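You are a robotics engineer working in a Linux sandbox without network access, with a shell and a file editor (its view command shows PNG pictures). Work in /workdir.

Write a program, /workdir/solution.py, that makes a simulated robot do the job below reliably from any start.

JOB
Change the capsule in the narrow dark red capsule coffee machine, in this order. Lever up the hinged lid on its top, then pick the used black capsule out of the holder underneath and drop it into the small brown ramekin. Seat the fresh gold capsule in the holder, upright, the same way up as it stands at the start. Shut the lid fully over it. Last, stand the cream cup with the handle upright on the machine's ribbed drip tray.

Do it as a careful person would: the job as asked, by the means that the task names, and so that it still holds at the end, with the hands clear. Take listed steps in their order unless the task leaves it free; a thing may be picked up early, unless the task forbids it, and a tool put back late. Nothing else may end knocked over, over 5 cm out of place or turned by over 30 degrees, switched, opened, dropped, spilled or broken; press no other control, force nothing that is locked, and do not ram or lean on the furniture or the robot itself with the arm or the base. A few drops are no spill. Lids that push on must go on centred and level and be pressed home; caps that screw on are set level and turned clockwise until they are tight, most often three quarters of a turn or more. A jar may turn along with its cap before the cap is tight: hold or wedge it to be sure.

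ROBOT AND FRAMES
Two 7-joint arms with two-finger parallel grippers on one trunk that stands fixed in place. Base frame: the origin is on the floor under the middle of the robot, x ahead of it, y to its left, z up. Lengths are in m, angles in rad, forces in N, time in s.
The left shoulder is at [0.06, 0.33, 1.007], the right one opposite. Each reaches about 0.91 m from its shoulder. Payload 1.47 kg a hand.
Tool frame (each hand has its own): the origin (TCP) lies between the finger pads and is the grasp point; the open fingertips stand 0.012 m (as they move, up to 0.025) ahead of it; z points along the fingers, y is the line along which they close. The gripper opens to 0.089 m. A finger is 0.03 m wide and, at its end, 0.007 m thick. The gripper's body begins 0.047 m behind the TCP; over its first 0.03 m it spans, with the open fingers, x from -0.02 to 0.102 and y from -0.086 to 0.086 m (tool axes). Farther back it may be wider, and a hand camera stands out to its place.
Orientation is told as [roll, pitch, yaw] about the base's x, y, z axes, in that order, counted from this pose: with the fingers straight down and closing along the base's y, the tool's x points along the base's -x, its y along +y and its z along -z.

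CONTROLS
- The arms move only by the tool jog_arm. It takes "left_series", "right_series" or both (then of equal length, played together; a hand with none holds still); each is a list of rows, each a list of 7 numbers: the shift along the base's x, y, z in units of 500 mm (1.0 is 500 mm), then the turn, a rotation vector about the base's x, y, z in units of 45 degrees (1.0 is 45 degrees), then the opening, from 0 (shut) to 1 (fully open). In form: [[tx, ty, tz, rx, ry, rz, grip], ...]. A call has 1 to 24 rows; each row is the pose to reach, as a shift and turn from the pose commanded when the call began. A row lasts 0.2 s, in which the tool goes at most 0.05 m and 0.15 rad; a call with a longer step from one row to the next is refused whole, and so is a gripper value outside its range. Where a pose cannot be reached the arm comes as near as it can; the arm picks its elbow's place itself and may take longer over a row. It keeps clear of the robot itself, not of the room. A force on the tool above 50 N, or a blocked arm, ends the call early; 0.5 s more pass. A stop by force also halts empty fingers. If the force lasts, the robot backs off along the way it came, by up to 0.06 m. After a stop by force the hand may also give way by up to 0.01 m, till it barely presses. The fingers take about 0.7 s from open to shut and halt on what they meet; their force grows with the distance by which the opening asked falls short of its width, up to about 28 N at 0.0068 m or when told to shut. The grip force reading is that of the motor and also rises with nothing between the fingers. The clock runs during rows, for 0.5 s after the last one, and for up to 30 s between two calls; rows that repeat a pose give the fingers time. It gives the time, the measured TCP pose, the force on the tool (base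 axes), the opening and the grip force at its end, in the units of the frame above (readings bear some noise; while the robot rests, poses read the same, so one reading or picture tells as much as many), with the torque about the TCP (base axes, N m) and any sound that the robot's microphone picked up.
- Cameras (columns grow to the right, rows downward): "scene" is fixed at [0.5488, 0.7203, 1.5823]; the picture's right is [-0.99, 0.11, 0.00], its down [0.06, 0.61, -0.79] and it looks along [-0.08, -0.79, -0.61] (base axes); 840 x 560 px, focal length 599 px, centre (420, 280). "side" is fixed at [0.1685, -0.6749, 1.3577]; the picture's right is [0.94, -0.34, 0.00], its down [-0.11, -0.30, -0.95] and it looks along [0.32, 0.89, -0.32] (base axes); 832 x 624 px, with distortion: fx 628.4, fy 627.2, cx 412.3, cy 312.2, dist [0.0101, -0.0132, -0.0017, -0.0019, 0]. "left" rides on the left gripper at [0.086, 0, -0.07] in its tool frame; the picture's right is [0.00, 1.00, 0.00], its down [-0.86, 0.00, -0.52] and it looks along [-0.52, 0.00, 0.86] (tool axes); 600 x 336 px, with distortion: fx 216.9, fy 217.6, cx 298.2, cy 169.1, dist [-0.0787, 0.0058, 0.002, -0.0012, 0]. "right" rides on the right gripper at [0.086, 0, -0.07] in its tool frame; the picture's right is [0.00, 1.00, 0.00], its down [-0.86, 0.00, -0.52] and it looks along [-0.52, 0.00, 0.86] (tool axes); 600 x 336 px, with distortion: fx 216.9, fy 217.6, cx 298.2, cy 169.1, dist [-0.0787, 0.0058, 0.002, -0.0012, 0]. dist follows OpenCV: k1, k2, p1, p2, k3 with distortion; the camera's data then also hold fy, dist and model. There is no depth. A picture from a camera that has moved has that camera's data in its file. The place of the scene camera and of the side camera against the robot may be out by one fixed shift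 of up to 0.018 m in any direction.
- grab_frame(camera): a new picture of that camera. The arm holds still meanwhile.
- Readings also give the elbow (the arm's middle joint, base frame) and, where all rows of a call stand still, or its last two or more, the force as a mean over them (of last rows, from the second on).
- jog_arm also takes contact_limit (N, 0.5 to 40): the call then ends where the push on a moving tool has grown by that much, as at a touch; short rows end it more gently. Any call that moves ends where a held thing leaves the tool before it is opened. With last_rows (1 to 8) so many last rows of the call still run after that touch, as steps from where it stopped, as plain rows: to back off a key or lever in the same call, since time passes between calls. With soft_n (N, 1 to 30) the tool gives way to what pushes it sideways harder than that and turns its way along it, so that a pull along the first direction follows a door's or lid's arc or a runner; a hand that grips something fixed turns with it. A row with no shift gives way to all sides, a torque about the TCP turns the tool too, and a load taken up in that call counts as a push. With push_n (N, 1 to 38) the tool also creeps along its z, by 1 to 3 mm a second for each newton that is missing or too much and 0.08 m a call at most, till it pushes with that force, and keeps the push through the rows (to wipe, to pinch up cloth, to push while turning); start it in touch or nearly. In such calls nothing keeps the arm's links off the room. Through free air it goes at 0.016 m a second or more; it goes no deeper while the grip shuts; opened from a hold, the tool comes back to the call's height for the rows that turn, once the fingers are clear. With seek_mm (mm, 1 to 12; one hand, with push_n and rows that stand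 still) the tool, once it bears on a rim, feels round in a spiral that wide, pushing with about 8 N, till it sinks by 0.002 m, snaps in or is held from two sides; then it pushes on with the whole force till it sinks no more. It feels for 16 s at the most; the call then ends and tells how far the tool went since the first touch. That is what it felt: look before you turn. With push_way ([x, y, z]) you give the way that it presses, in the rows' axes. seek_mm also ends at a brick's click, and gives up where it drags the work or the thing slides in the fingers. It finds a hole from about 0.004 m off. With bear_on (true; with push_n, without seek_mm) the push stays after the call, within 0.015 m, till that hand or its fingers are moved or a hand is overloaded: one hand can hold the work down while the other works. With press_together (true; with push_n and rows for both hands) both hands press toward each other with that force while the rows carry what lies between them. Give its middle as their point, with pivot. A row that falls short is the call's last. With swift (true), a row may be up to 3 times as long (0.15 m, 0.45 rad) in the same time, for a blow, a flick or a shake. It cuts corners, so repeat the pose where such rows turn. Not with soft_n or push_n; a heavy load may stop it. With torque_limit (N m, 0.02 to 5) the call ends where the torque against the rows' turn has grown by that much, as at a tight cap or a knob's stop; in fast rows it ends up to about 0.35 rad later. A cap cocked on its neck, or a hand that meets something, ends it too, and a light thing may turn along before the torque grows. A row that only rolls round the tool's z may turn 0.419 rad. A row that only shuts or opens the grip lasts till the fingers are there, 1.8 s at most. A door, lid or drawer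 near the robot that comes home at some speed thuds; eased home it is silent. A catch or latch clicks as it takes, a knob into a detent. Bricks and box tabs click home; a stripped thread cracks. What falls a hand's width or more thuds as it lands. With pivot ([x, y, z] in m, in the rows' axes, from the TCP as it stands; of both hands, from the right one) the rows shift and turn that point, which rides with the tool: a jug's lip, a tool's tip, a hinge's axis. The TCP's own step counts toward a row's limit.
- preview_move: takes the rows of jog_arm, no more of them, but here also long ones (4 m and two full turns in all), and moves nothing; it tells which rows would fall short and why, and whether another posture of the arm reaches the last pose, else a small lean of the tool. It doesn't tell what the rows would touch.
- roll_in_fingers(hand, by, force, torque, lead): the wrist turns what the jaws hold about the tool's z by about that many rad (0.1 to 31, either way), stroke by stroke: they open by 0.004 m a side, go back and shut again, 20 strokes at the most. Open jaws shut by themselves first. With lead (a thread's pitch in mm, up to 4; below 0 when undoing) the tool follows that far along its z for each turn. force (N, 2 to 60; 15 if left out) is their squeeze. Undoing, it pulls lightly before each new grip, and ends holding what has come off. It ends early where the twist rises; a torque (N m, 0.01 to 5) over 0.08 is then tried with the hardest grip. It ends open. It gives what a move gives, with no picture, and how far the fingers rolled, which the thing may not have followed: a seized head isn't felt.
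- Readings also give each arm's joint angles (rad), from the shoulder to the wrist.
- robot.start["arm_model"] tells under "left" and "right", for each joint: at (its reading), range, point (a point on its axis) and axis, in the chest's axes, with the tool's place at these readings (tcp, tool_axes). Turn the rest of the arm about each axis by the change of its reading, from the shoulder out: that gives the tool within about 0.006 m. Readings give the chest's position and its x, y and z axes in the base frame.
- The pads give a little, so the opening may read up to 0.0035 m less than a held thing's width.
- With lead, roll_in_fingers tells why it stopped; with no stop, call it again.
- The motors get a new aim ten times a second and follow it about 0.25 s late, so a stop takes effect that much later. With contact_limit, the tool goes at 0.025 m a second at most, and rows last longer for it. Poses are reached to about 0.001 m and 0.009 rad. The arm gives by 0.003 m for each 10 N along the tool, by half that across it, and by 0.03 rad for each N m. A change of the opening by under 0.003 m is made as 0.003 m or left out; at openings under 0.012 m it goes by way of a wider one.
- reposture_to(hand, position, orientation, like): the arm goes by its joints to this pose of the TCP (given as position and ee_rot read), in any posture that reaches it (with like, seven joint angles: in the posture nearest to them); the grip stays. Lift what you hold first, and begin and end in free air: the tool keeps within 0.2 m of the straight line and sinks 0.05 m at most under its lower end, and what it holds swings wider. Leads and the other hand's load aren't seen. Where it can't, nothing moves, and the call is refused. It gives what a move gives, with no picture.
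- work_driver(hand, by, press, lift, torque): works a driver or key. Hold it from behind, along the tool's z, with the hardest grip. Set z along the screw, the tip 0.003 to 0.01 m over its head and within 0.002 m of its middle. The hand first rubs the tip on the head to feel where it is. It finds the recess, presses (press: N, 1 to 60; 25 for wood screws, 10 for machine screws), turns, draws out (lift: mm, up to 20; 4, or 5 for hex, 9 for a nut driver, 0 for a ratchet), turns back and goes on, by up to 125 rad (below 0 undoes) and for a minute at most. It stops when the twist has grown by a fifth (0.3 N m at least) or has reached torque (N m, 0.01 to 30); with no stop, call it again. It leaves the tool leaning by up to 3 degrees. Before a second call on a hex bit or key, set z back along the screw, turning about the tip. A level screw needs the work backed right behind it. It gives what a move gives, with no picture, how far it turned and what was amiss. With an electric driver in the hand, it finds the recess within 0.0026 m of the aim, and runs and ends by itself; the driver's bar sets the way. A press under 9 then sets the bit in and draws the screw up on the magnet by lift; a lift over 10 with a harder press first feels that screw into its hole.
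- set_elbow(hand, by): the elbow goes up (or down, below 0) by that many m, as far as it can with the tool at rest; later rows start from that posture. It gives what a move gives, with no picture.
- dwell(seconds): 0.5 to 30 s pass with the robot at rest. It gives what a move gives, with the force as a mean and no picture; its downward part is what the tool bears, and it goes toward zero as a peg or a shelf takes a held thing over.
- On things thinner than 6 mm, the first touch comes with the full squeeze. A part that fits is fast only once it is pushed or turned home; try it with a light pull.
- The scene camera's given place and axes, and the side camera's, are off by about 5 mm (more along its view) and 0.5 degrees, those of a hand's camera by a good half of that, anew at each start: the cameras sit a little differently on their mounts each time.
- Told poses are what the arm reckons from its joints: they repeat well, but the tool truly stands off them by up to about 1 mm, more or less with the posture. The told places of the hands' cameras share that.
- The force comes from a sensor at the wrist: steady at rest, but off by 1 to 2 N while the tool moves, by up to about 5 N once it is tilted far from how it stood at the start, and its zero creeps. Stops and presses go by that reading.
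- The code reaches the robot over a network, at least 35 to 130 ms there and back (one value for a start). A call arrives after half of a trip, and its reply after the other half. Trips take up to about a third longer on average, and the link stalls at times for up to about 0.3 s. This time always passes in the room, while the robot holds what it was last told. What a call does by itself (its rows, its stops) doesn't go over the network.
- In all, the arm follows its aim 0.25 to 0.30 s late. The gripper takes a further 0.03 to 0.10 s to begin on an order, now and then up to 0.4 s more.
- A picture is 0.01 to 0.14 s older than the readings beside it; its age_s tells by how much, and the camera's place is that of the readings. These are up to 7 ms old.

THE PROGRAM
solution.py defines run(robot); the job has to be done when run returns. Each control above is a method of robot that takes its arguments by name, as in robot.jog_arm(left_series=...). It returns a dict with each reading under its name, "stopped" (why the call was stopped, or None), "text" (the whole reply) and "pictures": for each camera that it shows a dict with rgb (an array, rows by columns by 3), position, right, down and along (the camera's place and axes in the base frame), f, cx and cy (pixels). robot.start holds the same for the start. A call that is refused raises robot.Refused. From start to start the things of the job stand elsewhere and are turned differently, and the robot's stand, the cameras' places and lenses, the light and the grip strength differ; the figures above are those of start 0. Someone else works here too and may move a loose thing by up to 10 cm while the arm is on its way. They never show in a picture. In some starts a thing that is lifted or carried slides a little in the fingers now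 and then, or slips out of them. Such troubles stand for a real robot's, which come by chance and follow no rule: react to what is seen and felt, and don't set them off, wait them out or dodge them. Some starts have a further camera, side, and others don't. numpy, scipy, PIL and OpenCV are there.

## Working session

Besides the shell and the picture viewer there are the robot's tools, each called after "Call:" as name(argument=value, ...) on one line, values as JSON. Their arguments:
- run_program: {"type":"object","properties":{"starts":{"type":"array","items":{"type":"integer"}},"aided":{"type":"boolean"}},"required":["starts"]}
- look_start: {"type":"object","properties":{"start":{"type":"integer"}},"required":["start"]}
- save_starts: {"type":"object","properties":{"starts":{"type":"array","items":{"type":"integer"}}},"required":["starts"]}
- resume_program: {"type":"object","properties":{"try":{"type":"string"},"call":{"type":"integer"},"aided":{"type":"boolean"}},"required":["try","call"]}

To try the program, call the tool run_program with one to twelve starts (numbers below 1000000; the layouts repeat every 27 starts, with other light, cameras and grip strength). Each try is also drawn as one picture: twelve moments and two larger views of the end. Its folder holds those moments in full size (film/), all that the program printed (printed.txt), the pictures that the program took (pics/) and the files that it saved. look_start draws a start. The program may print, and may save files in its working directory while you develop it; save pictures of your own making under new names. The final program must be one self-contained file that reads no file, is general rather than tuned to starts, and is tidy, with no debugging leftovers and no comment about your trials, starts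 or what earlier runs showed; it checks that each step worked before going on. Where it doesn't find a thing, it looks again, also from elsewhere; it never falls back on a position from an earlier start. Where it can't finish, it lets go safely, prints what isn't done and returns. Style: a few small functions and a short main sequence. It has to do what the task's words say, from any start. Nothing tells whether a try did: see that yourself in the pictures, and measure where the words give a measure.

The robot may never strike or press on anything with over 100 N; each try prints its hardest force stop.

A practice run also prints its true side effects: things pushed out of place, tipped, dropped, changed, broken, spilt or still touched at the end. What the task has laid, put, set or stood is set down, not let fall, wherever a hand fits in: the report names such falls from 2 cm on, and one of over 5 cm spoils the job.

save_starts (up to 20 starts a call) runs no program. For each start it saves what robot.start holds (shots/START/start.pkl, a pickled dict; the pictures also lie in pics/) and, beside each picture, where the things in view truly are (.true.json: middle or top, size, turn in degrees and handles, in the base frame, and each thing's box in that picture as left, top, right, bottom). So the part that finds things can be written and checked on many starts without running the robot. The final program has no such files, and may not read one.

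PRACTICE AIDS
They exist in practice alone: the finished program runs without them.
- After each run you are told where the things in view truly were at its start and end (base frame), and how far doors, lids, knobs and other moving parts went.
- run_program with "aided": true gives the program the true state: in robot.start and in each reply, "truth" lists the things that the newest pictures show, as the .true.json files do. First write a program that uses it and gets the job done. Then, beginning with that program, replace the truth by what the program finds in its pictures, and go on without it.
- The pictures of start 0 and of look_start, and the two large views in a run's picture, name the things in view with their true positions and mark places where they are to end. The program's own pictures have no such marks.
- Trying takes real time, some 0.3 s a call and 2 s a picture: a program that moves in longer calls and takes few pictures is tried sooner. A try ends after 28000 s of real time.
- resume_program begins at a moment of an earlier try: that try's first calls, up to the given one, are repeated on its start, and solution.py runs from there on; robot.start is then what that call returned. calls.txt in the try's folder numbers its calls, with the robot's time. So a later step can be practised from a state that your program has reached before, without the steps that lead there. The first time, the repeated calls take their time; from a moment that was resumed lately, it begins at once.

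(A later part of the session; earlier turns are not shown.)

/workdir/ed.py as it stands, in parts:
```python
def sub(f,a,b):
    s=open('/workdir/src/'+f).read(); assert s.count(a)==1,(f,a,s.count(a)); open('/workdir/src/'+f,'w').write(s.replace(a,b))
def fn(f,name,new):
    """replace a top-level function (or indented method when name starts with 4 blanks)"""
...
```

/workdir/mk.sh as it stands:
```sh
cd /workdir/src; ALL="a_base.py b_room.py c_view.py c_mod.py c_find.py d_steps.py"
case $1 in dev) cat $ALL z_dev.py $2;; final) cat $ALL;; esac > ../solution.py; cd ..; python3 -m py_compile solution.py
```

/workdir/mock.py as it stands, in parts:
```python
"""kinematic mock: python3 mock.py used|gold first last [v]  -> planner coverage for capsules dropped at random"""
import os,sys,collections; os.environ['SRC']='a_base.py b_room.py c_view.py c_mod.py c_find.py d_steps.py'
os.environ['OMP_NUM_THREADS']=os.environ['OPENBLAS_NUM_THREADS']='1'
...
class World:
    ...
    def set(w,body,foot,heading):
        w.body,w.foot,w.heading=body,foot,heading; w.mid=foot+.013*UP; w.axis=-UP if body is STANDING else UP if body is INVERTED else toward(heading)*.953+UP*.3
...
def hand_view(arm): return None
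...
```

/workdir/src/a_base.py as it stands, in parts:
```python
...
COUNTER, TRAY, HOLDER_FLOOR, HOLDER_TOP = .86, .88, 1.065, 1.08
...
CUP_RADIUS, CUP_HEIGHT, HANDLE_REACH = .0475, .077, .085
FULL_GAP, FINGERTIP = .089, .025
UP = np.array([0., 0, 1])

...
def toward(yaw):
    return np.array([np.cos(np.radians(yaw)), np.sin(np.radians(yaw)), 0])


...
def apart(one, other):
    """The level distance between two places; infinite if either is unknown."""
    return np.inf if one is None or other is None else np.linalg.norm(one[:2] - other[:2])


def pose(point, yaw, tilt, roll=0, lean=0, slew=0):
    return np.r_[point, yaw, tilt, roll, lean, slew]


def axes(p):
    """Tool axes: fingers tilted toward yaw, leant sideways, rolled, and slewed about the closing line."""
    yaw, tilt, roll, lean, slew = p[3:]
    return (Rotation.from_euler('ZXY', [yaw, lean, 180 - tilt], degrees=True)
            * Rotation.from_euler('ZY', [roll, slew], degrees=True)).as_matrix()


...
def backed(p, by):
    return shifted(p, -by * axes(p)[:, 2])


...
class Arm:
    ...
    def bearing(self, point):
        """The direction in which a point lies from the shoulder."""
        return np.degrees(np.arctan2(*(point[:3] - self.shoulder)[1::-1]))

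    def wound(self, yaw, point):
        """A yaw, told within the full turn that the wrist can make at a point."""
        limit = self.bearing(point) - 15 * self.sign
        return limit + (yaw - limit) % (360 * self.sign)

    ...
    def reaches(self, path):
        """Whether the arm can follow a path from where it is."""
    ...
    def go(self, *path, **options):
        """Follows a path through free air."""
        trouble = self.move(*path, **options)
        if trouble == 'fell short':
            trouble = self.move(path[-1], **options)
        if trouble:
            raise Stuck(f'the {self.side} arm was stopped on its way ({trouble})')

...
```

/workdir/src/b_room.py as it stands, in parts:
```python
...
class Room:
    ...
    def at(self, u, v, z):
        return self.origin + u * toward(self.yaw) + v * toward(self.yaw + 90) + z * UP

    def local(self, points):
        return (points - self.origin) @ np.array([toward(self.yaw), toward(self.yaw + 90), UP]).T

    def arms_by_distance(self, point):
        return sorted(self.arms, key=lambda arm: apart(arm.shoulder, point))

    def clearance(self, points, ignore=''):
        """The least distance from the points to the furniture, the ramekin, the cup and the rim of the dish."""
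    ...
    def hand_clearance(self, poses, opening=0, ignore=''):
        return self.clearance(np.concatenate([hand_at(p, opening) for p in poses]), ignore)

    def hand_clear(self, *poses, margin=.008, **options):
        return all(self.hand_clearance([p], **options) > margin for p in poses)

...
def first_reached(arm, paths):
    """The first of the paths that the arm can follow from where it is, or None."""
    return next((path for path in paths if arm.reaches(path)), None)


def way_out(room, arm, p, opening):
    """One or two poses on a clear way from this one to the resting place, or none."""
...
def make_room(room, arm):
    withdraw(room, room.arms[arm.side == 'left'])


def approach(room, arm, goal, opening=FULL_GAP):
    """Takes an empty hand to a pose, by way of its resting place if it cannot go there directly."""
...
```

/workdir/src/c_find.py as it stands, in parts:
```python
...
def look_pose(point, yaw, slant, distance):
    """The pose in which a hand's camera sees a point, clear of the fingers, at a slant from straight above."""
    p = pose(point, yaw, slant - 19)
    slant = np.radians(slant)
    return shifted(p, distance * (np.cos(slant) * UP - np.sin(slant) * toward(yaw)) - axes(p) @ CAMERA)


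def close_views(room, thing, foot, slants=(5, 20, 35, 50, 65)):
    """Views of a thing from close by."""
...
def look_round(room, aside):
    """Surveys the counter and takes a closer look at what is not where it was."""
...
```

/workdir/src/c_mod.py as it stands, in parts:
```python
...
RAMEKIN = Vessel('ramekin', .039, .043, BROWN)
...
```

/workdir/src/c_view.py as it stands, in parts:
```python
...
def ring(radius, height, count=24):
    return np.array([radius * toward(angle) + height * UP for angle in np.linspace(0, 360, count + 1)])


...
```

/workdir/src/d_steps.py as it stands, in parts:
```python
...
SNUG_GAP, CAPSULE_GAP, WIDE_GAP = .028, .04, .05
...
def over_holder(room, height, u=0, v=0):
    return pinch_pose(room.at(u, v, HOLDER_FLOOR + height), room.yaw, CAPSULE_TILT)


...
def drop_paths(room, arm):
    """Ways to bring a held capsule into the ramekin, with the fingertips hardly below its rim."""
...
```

View /workdir/v/a.png

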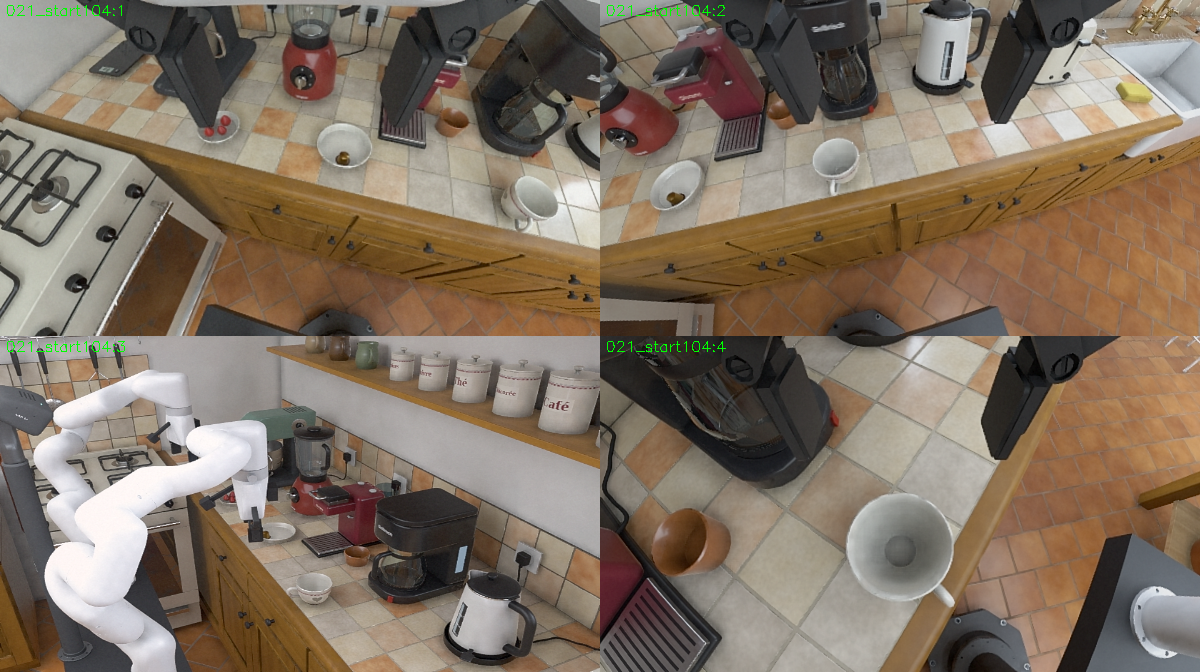

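```bash
cd /workdir && grep -n "find\|drop\|LOC ramekin\|SHOWS" runs/016_start23/log.txt | cut -c1-190 | head -50; ls runs/016_start23 | grep pkl | tr '\n' ' '
```

```text
9:    LOC ramekin 3 err [-9.  -7.5] 0.49
10:10 15.2 jog r find<find_cup [ 0.5536 -0.2195  1.0497] F [ 0.2 -0.1 -0.8] o 0 g 0.0887 q [ 0.4  0.2 -0.3  1.6  0.3  1.5 -2.1]   
11:11 pic 4 right find<find_cup 
14:13 17.3 jog r withdraw<find [ 0.5542 -0.2188  1.0594] F [0.2 0.3 0. ] o 0 g 0.0887 q [ 0.4  0.2 -0.3  1.5  0.3  1.5 -2.1]   
15:15 19.6 jog r withdraw<find [ 0.33   -0.2802  1.25  ] F [ 0.5  0.9 -0.5] o 1 g 0.0887 q [ 0.5 -0.5 -0.2  1.6 -0.1  2.  -2.6]   
16:16 23.6 jog r find<look_round [ 0.6889 -0.0568  1.0189] F [-0.8  0.8 -0.2] o 0 g 0.0887 q [ 0.5  0.4 -0.1  1.6 -0.2  0.7 -2.7]   
17:17 pic 5 right find<look_round 
18:    LOC ramekin 1 err [ 3.  -0.5] 0.39
59:    LOC ramekin 3 err [-9.4 -7.8] 0.55
60:60 101.4 jog r find<look_round [ 0.6729 -0.0465  1.0297] F [-0.6  0.7  0.3] o 0 g 0.0887 q [ 0.   0.6  0.6  1.3 -0.4  1.2 -2.6]   
61:61 pic 11 right find<look_round 
62:    LOC ramekin 1 err [2.7 0.2] 0.41
74:74 123.5 jog l drop_in_ramekin<remove_used_capsule [ 0.7035 -0.0352  0.9488] F [-0.2  0.1  0.8] o 1 g 0.0 q [ 0.6  0.7 -0.1  1.1 -0.   0.9 -2.8] STOP 18 (left hand): the held thing left t
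86:    LOC ramekin 3 err [-9.9 -7.3] 0.56
91:86 144.7 jog l withdraw<find [0.5865 0.0914 1.174 ] F [-0.2  0.2  0.9] o 0 g 0.0887 q [ 0.7  0.  -0.2  1.6 -0.3  1.1 -2.6]   
92:88 147.9 jog l withdraw<find [0.3304 0.2801 1.249 ] F [0.3 0.  0.2] o 0 g 0.0887 q [ 0.6 -0.5 -0.3  1.6 -0.1  2.  -2.5]   
93:91 152.3 jog r find<lies_in_ramekin [ 0.6842 -0.0382  1.03  ] F [-0.9  0.7 -0.5] o 0 g 0.0887 q [ 0.1  0.6  0.6  1.2 -0.5  1.2 -2.6]   
94:92 pic 17 right find<lies_in_ramekin 
95:    LOC ramekin 1 err [1.7 0.1] 0.43
96:    SHOWS used capsule False 0.0
98:95 155.1 jog r find<remove_used_capsule [ 0.6001 -0.0795  0.9716] F [-0.6 -0.5 -0.5] o 0 g 0.0887 q [-0.1  0.5  0.6  1.5 -0.3  1.3 -2.7]   
99:96 pic 18 right find<remove_used_capsule 
104:    SHOWS used capsule True 1.0
120:    LOC ramekin 3 err [-5.8  0.6] 0.32
127:118 183.7 jog l withdraw<find [0.5865 0.091  1.1745] F [-0.3  0.6  0.7] o 1 g 0.0887 q [ 0.8 -0.  -0.3  1.6 -0.3  1.1 -2.6]   
128:120 186.4 jog l withdraw<find [0.3306 0.2804 1.2493] F [0.  0.5 0.1] o 1 g 0.0887 q [ 0.8 -0.5 -0.3  1.6 -0.2  2.  -2.5]   
129:123 190.6 jog r find<lies_in_ramekin [ 0.6961 -0.0384  1.0296] F [-0.9  0.3 -0.2] o 0 g 0.0887 q [ 0.2  0.6  0.3  1.1 -0.3  1.2 -2.7]   
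130:124 pic 24 right find<lies_in_ramekin 
131:    LOC ramekin 1 err [1.7 1.1] 0.42
132:    SHOWS used capsule False 0.0
134:127 193.8 jog r find<remove_used_capsule [ 0.5985 -0.0795  0.971 ] F [-0.4  0.2 -0.6] o 0 g 0.0887 q [ 0.1  0.4  0.4  1.5 -0.2  1.2 -2.8]   
135:128 pic 25 right find<remove_used_capsule 
140:    SHOWS used capsule True 1.0
156:    LOC ramekin 3 err [-10.5  -7. ] 0.54
163:150 226.1 jog l withdraw<find [0.586  0.093  1.1739] F [-0.4  0.4  0.1] o 1 g 0.0887 q [ 0.8 -0.  -0.3  1.6 -0.3  1.1 -2.5]   
164:152 228.8 jog l withdraw<find [0.3307 0.2806 1.2488] F [ 0.   0.3 -0.3] o 1 g 0.0887 q [ 0.8 -0.5 -0.3  1.6 -0.2  2.  -2.5]   
165:155 232.3 jog r find<lies_in_ramekin [ 0.6972 -0.0362  1.0304] F [-0.3  0.3  0.3] o 0 g 0.0887 q [ 0.4  0.6  0.2  1.1 -0.2  1.2 -2.8]   
166:156 pic 31 right find<lies_in_ramekin 
167:    LOC ramekin 1 err [2.7 0.1] 0.44
168:    SHOWS used capsule False 0.0
170:159 234.7 jog r find<remove_used_capsule [ 0.5972 -0.0741  0.9717] F [-0.2 -0.2  0.2] o 0 g 0.0887 q [ 0.3  0.4  0.2  1.5 -0.1  1.2 -2.8]   
171:160 pic 32 right find<remove_used_capsule 
176:    SHOWS used capsule True 1.0
180:168 244.4 jog r drop_in_ramekin<remove_used_capsule [ 0.7259 -0.0344  0.9495] F [-1.1  0.5 -0.7] o 0 g 0.0352 q [ 0.3  0.7  0.2  1.1 -0.4  1.  -2.4]   amekin[0.728,-0.033,0.881]/0/-154.0
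181:169 pic 34 right drop_in_ramekin<remove_used_capsule 
182:    LOC ramekin 1 err [ 1.7 -0. ] 0.29
183:170 246.7 jog r touch<drop_in_ramekin [ 0.7341 -0.0343  0.9241] F [-0.9  0.4  0. ] o 0 g 0.0352 q [ 0.3  0.8  0.2  1.1 -0.4  1.  -2.4]   used[0.72,-0.033,0.897]/163/29.0
184:171 pic 35 right drop_in_ramekin<remove_used_capsule used[0.72,-0.033,0.897]/163/30.0
185:    SHOWS ramekin True 0.28
187:173 249.9 jog r drop_in_ramekin<remove_used_capsule [ 0.6341 -0.0341  0.9805] F [-0.4  0.3 -0.1] o 0 g 0.0395 q [ 0.3  0.4  0.3  1.6 -0.4  0.9 -2.3]   
p01_survey_left.pkl p02_survey_right.pkl p03_survey_scene.pkl p04_find_right.pkl p05_find_right.pkl p06_look_at_front_left.pkl p07_look_at_front_left.pkl p08_survey_left.pkl p09_survey_right.pkl p10_survey_scene.pkl p11_find_right.pkl p12_look_into_holder_left.pkl p13_survey_left.pkl p14_survey_right.pkl p15_survey_scene.pkl p16_look_into_holder_left.pkl p17_find_right.pkl p18_find_right.pkl p19_pick_up_right.pkl p20_survey_left.pkl p21_survey_right.pkl p22_survey_scene.pkl p23_look_into_holder_left.pkl p24_find_right.pkl p25_find_right.pkl p26_pick_up_right.pkl p27_survey_left.pkl p28_survey_right.pkl p29_survey_scene.pkl p30_look_into_holder_left.pkl p31_find_right.pkl p32_find_right.pkl p33_pick_up_right.pkl p34_drop_in_ramekin_right.pkl p35_drop_in_ramekin_right.pkl p36_find_right.pkl p37_survey_left.pkl p38_survey_right.pkl p39_survey_scene.pkl p40_look_into_holder_left.pkl p41_find_left.pkl p42_pick_up_left.pkl p43_lower_into_holder_left.pkl p44_look_into_holder_left.pkl p45_survey_left.pkl p46_survey_right.pkl p47_survey_scene.pkl p48_look_at_front_left.pkl p49_look_at_front_left.pkl p50_survey_left.pkl p51_survey_right.pkl p52_survey_scene.pkl p53_look_at_front_left.pkl p54_find_right.pkl p55_find_right.pkl p56_carry_cup_right.pkl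 p57_look_at_front_left.pkl 
```

```bash
cd /workdir && cat ed.py && python3 - <<'E'
from ed import *
fn('c_find.py' if False else 'src/c_find.py','close_views','''def close_views(room, thing, foot, slants=(5, 20, 35, 50, 65)):
    """Views of a thing from close by, with the fingers narrowed where room is short."""
    for arm in room.arms_by_distance(foot):
        make_room(room, arm)
        yaws = [*arm.bearing(foot) + arm.sign * np.array([15, 45, 75, 105]), arm.wound(room.yaw, foot)]
        for slant, yaw in product(slants, yaws):
            p = look_pose(foot + .75 * thing.height * UP, yaw, slant, thing.distance)
            opening = FULL_GAP if room.hand_clear(p, margin=.015, opening=FULL_GAP) else SNUG_GAP
            if room.hand_clear(p, margin=.012, opening=opening) and way_out(room, arm, p, opening) and arm.reaches([p]):
                approach(room, arm, p, opening)
                yield hand_view(arm)
''')
E
grep -n "SNUG_GAP" src/*.py | head; sed -n '/^def close_views/,/^def find/p' src/c_find.py
```

```text
def sub(f,a,b):
    s=open('/workdir/src/'+f).read(); assert s.count(a)==1,(f,a,s.count(a)); open('/workdir/src/'+f,'w').write(s.replace(a,b))
def fn(f,name,new):
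    """replace a top-level function (or indented method when name starts with 4 blanks)"""
    import re
    s=open('/workdir/src/'+f).read(); ind=name[:len(name)-len(name.lstrip())]
    a=s.index('\n'+ind+'def '+name.strip()+'(')+1
    m=re.search(r'\n\n(?= {0,%d}\S)'%len(ind) if ind else r'\n\n\n|\n*\Z',s[a:]) if not ind else re.search(r'\n\n(?= {4}\S|\n)|\n*\Z',s[a:])
    b=a+m.start()
    if new: s=s[:a]+new.strip('\n')+s[b:]
    else: s=s[:a]+s[b:].lstrip('\n')
    open('/workdir/src/'+f,'w').write(s)
src/d_steps.py:108:SNUG_GAP, CAPSULE_GAP, WIDE_GAP = .028, .04, .05
src/d_steps.py:154:    arm.fingers(SNUG_GAP)
src/d_steps.py:217:        if room.hand_clear(*way, opening=SNUG_GAP, margin=.005) and room.clearance(np.array(way)[:, :3] - .02 * UP) > .03:
def close_views(room, thing, foot, slants=(5, 20, 35, 50, 65)):
    """Views of a thing from close by."""
    for arm in room.arms_by_distance(foot):
        make_room(room, arm)
        for slant, turn in product(slants, (15, 45, 75, 105)):
            p = look_pose(foot + .75 * thing.height * UP, arm.bearing(foot) + arm.sign * turn, slant, thing.distance)
            if room.hand_clear(p, margin=.015, opening=FULL_GAP) and way_out(room, arm, p, FULL_GAP) and arm.reaches([p]):
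                approach(room, arm, p)
                yield hand_view(arm)


def find(room, thing, guess=None):Traceback (most recent call last):
  File "<stdin>", line 2, in <module>
  File "/workdir/ed.py", line 6, in fn
    s=open('/workdir/src/'+f).read(); ind=name[:len(name)-len(name.lstrip())]
      ~~~~^^^^^^^^^^^^^^^^^^^
FileNotFoundError: [Errno 2] No such file or directory: '/workdir/src/src/c_find.py'
```

```bash
cd /workdir && python3 - <<'E'
from ed import *
fn('c_find.py','close_views','''def close_views(room, thing, foot, slants=(5, 20, 35, 50, 65)):
    """Views of a thing from close by, with the fingers narrowed where room is short."""
    for arm in room.arms_by_distance(foot):
        make_room(room, arm)
        yaws = [*arm.bearing(foot) + arm.sign * np.array([15, 45, 75, 105]), arm.wound(room.yaw, foot)]
        for slant, yaw in product(slants, yaws):
            p = look_pose(foot + .75 * thing.height * UP, yaw, slant, thing.distance)
            opening = FULL_GAP if room.hand_clear(p, margin=.015, opening=FULL_GAP) else SNUG_GAP
            if room.hand_clear(p, margin=.012, opening=opening) and way_out(room, arm, p, opening) and arm.reaches([p]):
                approach(room, arm, p, opening)
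                yield hand_view(arm)
''')
sub('d_steps.py',"SNUG_GAP, CAPSULE_GAP, WIDE_GAP = .028, .04, .05\n","")
sub('a_base.py',"FULL_GAP, FINGERTIP = .089, .025\n","SNUG_GAP, CAPSULE_GAP, WIDE_GAP, FULL_GAP, FINGERTIP = .028, .04, .05, .089, .025\n")
E
cat > t_r.py <<'E'
"""coverage of ramekin views and drop ways, with the ramekin moved: t_r.py first last span"""
import sys; A=sys.argv[1:]; sys.argv=['x']
from mock import *; import mock as m
bad=0
for k in range(int(A[0]),int(A[1])):
    rng=np.random.default_rng(k); L=int(A[3]) if len(A)>3 else k%27; W=m.W=World(L,rng,'used'); room=W.room; W.rounds=0; look_round(room,0); r0=room.ramekin
    while float(A[2]):
        room.ramekin=r0+rng.uniform(.03,float(A[2]))*toward(rng.uniform(0,360)); u,v,_=room.local(room.ramekin)
        if u>-.275 and room.clearance(ring(.041,.03)+room.ramekin,'ramekin')>.004 and apart(room.ramekin,room.dish)>.115: break
    g=close_views(room,RAMEKIN,room.ramekin); seen=None
    for _ in g:
        a=max(room.arms,key=lambda a:np.linalg.norm(a.pose[:3]-a.rest[:3])); seen=(a.side[0],round(a.pose[4]+19),a.opening); break
    look_round(room,0); arm=room.arms_by_distance(room.origin)[0]
    approach(room,arm,over_holder(room,.074,-.03)); arm.opening=.024; arm.go(over_holder(room,.032)); p=over_holder(room,.001,.001); arm.load=(room.at(0,0,HOLDER_FLOOR+.013)-p[:3])@axes(p); arm.go(over_holder(room,.032,-.095))
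    path=first_reached(arm,drop_paths(room,arm))
    hits=[h for h in W.robot.hits if 'fixed3' not in h]
    if not seen or seen[1]>35 or not path or hits or len(A)>4: print(k,L,room.local(room.ramekin)[:2].round(3),seen,path and (len(path),(path[-1][3:5]-(room.yaw,0)).round()),set(hits),flush=True)
E
python3 t_r.py 0 27 0 & python3 t_r.py 0 12 .1 23 v; wait; python3 t_r.py 0 1 0 23 v
```

```text
0 23 [ 0.083 -0.159] ('l', 65, 0.028) None set()
1 23 [-0.053 -0.085] ('l', 50, 0.089) (4, array([ 2., 30.])) set()
2 23 [-0.033 -0.136] ('r', 35, 0.028) (4, array([-0., 30.])) set()
3 23 [-0.036 -0.138] ('r', 35, 0.028) (4, array([-1., 30.])) set()
4 23 [-0.067 -0.157] ('r', 35, 0.028) (4, array([-3., 30.])) set()
23 23 [ 0.021 -0.132] ('r', 50, 0.028) (4, array([-13.,  30.])) set()
5 23 [ 0.077 -0.116] ('r', 50, 0.028) None set()
6 23 [ 0.041 -0.159] ('l', 65, 0.028) (4, array([-29.,  40.])) set()
7 23 [ 0.034 -0.159] ('l', 50, 0.028) (4, array([-29.,  40.])) set()
8 23 [-0.021 -0.089] ('l', 50, 0.089) (4, array([ 3., 40.])) set()
9 23 [-0.008 -0.12 ] ('r', 50, 0.028) (4, array([ 2., 30.])) set()
10 23 [ 0.079 -0.148] None (4, array([-12.,  50.])) set()
11 23 [ 0.045 -0.107] ('r', 65, 0.028) (4, array([ 4., 40.])) set()
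0 23 [ 0.021 -0.132] ('r', 50, 0.028) (4, array([-13.,  30.])) set()
```

```bash
cd /workdir && cat > /tmp/d4.py <<'E'
import sys; sys.argv=['x']; sys.path.insert(0,'/workdir')
from mock import *; import mock as m
W=m.W=World(23,np.random.default_rng(1),'used'); room=W.room; W.rounds=0; look_round(room,0); thing=RAMEKIN
for foot in room.ramekin,room.at(.06,-.12,COUNTER),room.at(-.033,-.136,COUNTER):
 print(room.local(foot))
 for arm in room.arms:
  for d,slant in product((.22,.29),(5, 20, 35)):
   o=[]
   for yaw in [*arm.bearing(foot) + arm.sign * np.array([15, 45, 75, 105]), arm.wound(room.yaw, foot)]:
    p = look_pose(foot + .75 * thing.height * UP, yaw, slant, d)
    o.append('%3d/%3d %.2f%s'%(1000*room.hand_clearance([p],FULL_GAP),1000*room.hand_clearance([p],SNUG_GAP),np.linalg.norm(backed(p,.247)[:3]-arm.shoulder),'+' if arm.reaches([p]) else '-'))
   print(arm.side[0],d,'%2d'%slant,'  '.join(o))
E
python3 /tmp/d4.py
```

```text
[ 0.021 -0.132  0.86 ]
l 0.22  5   0/  5 0.93-    0/  0 0.90-    0/  0 0.86-    0/  0 0.81-    0/ 11 0.92-
l 0.22 20   0/ 16 0.84-    0/ 10 0.84-    0/  0 0.84-    0/  0 0.83-    0/ 11 0.84-
l 0.22 35   0/ 11 0.75-    0/  7 0.77-    0/  0 0.81-    0/  0 0.86-    0/ 22 0.76-
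l 0.29  5   0/  7 0.94-    0/  7 0.92-    0/  0 0.88-    0/  0 0.84-    0/ 22 0.94-
l 0.29 20   0/ 23 0.84-    0/ 16 0.85-    0/  0 0.85-    0/  0 0.86-    0/ 22 0.84-
l 0.29 35   3/ 10 0.73-    0/  0 0.77-    0/  0 0.83-    0/  0 0.89-    0/ 22 0.75-
r 0.22  5   0/  1 0.89-    0/  0 0.87-    0/  0 0.83-    0/  0 0.78-    0/ 11 0.89-
r 0.22 20   0/  8 0.81-    0/ 14 0.81-    0/  0 0.80-    0/  0 0.80-    0/ 11 0.81-
r 0.22 35   0/ 15 0.71-    0/  5 0.74-    0/  0 0.78-    0/  0 0.82-    0/ 22 0.72-
r 0.29  5   0/ 19 0.91-    0/  0 0.89-    0/  0 0.85-    0/  0 0.80-    0/ 22 0.91-
r 0.29 20   0/ 19 0.81-    0/ 19 0.81-    9/ 22 0.82-    0/  0 0.83-    0/ 22 0.81-
r 0.29 35   0/ 12 0.70-    0/  0 0.74-    0/  0 0.80-    0/  0 0.86-    0/ 22 0.71-
[ 0.06 -0.12  0.86]
l 0.22  5   0/  8 0.96-    0/  0 0.93-    0/  0 0.89-    0/  0 0.84-    0/  0 0.95-
l 0.22 20   0/  0 0.87-    0/  0 0.87-    0/  5 0.86-    0/  0 0.86-    0/  0 0.87-
l 0.22 35   0/  0 0.77-    0/ 16 0.80-    0/  0 0.84-    0/  0 0.89-    0/  0 0.78-
l 0.29  5   0/ 21 0.97-    0/  6 0.95-    0/  0 0.91-    0/  0 0.86-    8/ 21 0.97-
l 0.29 20   0/ 10 0.87-    0/ 16 0.87-    0/  0 0.88-    0/  0 0.89-    0/ 14 0.87-
l 0.29 35   0/  0 0.76-    0/  5 0.80-    0/  0 0.86-    0/  0 0.92-    0/ 11 0.77-
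r 0.22  5   0/  0 0.93-    0/  6 0.91-    0/  0 0.87-    0/  0 0.81-    0/  0 0.93-
r 0.22 20   0/  0 0.85-    0/  1 0.84-    0/  0 0.84-    0/  0 0.84-    0/  0 0.85-
r 0.22 35   0/  3 0.75-    0/  0 0.78-    0/  0 0.82-    0/  0 0.86-    0/  0 0.76-
r 0.29  5   1/ 14 0.95-    0/ 10 0.93-    0/  0 0.89-    0/  0 0.84-    8/ 21 0.95-
r 0.29 20   0/ 14 0.85-    0/  7 0.85-    0/  0 0.86-    0/  0 0.87-    0/ 14 0.85-
r 0.29 35   0/ 21 0.74-    0/  0 0.77-    0/  0 0.83-    0/  0 0.90-    0/ 11 0.74-
[-0.033 -0.136  0.86 ]
l 0.22  5   0/  0 0.89-    0/  7 0.86-    0/  0 0.82-    0/  0 0.77-    0/ 15 0.88-
l 0.22 20   0/ 13 0.80-    0/ 19 0.80-   12/ 19 0.79-    0/  0 0.79-    0/ 18 0.80-
l 0.22 35   0/ 21 0.70-    0/ 11 0.73-    0/  0 0.77-    0/  0 0.82-    0/ 18 0.71-
l 0.29  5   0/  1 0.90-    0/ 13 0.88-    0/  0 0.84-    0/  0 0.79-    0/ 18 0.89-
l 0.29 20   0/ 19 0.80-    0/ 13 0.81-    0/ 14 0.81-    0/  0 0.82-    0/ 18 0.80-
l 0.29 35  11/ 29 0.69-    9/ 17 0.73-    0/  0 0.79-    0/  0 0.85-   25/ 38 0.71-
r 0.22  5   0/  4 0.85-    0/  0 0.82-    0/  0 0.78-    0/  0 0.73-    0/ 15 0.84-
r 0.22 20   0/ 18 0.76-    0/ 12 0.76-   13/ 13 0.75-    0/  0 0.75-    0/ 18 0.76-
r 0.22 35   0/ 14 0.67+    0/ 18 0.69-    0/  2 0.73-    0/  0 0.78-    0/ 18 0.67+
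r 0.29  5   0/ 19 0.86-    0/  0 0.84-    0/  0 0.80-    0/  0 0.76-    0/ 18 0.86-
r 0.29 20   0/ 14 0.76-    3/ 21 0.77-   12/ 31 0.77-   32/ 32 0.78-    0/ 18 0.77-
r 0.29 35  19/ 25 0.66+   10/ 21 0.69-    0/  0 0.75-    0/  0 0.81-   25/ 38 0.66+
```

```bash
cd /workdir && sed -i 's/np.array(\[15, 45, 75, 105\]), arm.wound(room.yaw, foot)/np.array([135,165,195,225]), arm.wound(room.yaw+180, foot)/; s/(5, 20, 35))/(5, 20))/' /tmp/d4.py && python3 /tmp/d4.py
```

```text
[ 0.021 -0.132  0.86 ]
l 0.22  5   0/  0 0.76-    0/  0 0.73-    0/  7 0.73-    0/  1 0.76-    0/ 22 0.74-
l 0.22 20   0/  0 0.83-    0/  1 0.83-    0/ 15 0.83-    0/ 16 0.83-    0/ 17 0.83-
l 0.29  5   0/  0 0.79-    0/  1 0.76-    4/ 12 0.76-    0/  3 0.79-    0/ 22 0.77-
l 0.29 20   0/  0 0.87-    0/  0 0.87-    0/ 17 0.87-    0/ 20 0.87-    0/ 22 0.87-
r 0.22  5   0/  0 0.73-    0/  0 0.70-    0/ 12 0.70-    0/  0 0.73-    0/ 22 0.70-
r 0.22 20   0/  0 0.80-    0/ 11 0.79-    0/ 19 0.79-    0/ 13 0.80-    0/ 17 0.79-
r 0.29  5   0/  0 0.76-    0/  0 0.73-    0/ 13 0.73-    0/  7 0.76-    0/ 22 0.74-
r 0.29 20   0/  0 0.84-   11/ 15 0.84-    0/ 22 0.84-    0/ 15 0.84-    0/ 22 0.84-
[ 0.06 -0.12  0.86]
l 0.22  5   0/  0 0.79-    0/  0 0.76-    0/  0 0.76-    0/ 11 0.79-    0/ 11 0.77-
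l 0.22 20   0/  0 0.86-    0/  0 0.85-    0/  0 0.85-    0/  0 0.86-    0/  0 0.86-
l 0.29  5   0/  0 0.82-    0/  0 0.79-    0/  4 0.79-    0/ 13 0.82-    0/ 13 0.80-
l 0.29 20   0/  0 0.90-    0/  0 0.90-    0/ 15 0.90-    0/  8 0.90-    0/ 14 0.90-
r 0.22  5   0/  0 0.77-    0/  0 0.74-    0/ 17 0.74-    0/  0 0.77-    0/ 11 0.74-
r 0.22 20   0/  0 0.83-    0/ 11 0.83-    0/  0 0.83-    0/  0 0.83-    0/  0 0.83-
r 0.29  5   0/  0 0.80-    0/  0 0.77-    0/ 19 0.77-    0/  0 0.80-    0/ 13 0.77-
r 0.29 20   0/  0 0.87-    0/  8 0.88-    0/ 13 0.88-    3/ 17 0.87-    0/ 14 0.88-
[-0.033 -0.136  0.86 ]
l 0.22  5   0/  0 0.72-    0/  0 0.69-    0/ 22 0.69-    0/ 10 0.72-   15/ 24 0.70-
l 0.22 20   0/  0 0.79-    0/  0 0.78-    0/ 19 0.78-    0/ 13 0.79-    0/ 18 0.79-
l 0.29  5   0/  9 0.75-    7/  7 0.72-   12/ 27 0.72-    0/ 10 0.75-    9/ 20 0.73-
l 0.29 20   0/  0 0.83-    0/  0 0.83-    0/ 12 0.83-    0/ 19 0.83-    0/ 18 0.83-
r 0.22  5   0/  0 0.68+    0/  0 0.65+    1/ 14 0.65+    0/ 18 0.68+   15/ 24 0.66+
r 0.22 20   0/  0 0.75-    0/ 11 0.75-    0/ 15 0.75-    0/ 20 0.75-    0/ 18 0.75-
r 0.29  5   0/  0 0.71-    0/  0 0.69+    0/ 14 0.69+   11/ 22 0.71-    9/ 20 0.69-
r 0.29 20   0/  0 0.79-    0/  0 0.79-    0/ 18 0.79-    0/ 11 0.79-    0/ 18 0.79-
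```

```bash
cd /workdir && python3 - <<'E'
from ed import *
fn('c_find.py','close_views','''def close_views(room, thing, foot, slants=(5, 20, -12, 35, 50, 65)):
    """Views of a thing from close by. At a slant below zero the hand is turned round, and so reaches farther."""
    for arm in room.arms_by_distance(foot):
        make_room(room, arm)
        for slant, yaw in product(slants, [*arm.bearing(foot) + arm.sign * np.array([15, 45, 75, 105]), room.yaw]):
            p = look_pose(foot + .75 * thing.height * UP, arm.wound(yaw + 180 * (slant < 0), foot), slant, thing.distance)
            opening = FULL_GAP if room.hand_clear(p, margin=.015, opening=FULL_GAP) else SNUG_GAP
            if room.hand_clear(p, margin=.012, opening=opening) and way_out(room, arm, p, opening) and arm.reaches([p]):
                approach(room, arm, p, opening)
                yield hand_view(arm)
''')
E
python3 t_r.py 0 27 0 > /tmp/o1 & python3 t_r.py 0 12 .1 23 v; wait; cat /tmp/o1; python3 t_r.py 0 1 0 23 v
```

```text
0 23 [ 0.083 -0.159] ('l', -12, 0.028) None set()
1 23 [-0.053 -0.085] ('l', -12, 0.089) (4, array([ 2., 30.])) set()
2 23 [-0.033 -0.136] ('r', -12, 0.089) (4, array([-0., 30.])) set()
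3 23 [-0.036 -0.138] ('r', -12, 0.089) (4, array([-1., 30.])) set()
4 23 [-0.067 -0.157] ('r', -12, 0.089) (4, array([-3., 30.])) set()
5 23 [ 0.077 -0.116] ('r', -12, 0.028) None set()
6 23 [ 0.041 -0.159] ('l', -12, 0.028) (4, array([-29.,  40.])) set()
7 23 [ 0.034 -0.159] ('l', -12, 0.028) (4, array([-29.,  40.])) set()
8 23 [-0.021 -0.089] ('l', -12, 0.089) (4, array([ 3., 40.])) set()
9 23 [-0.008 -0.12 ] ('r', -12, 0.089) (4, array([ 2., 30.])) set()
10 23 [ 0.079 -0.148] ('l', -12, 0.028) (4, array([-12.,  50.])) set()
11 23 [ 0.045 -0.107] ('r', 65, 0.028) (4, array([ 4., 40.])) set()
0 23 [ 0.021 -0.132] ('r', -12, 0.028) (4, array([-13.,  30.])) set()
```

```bash
cd /workdir && sh mk.sh dev && cp -r src old/src_ctx6a
```

```text
(no output)
```

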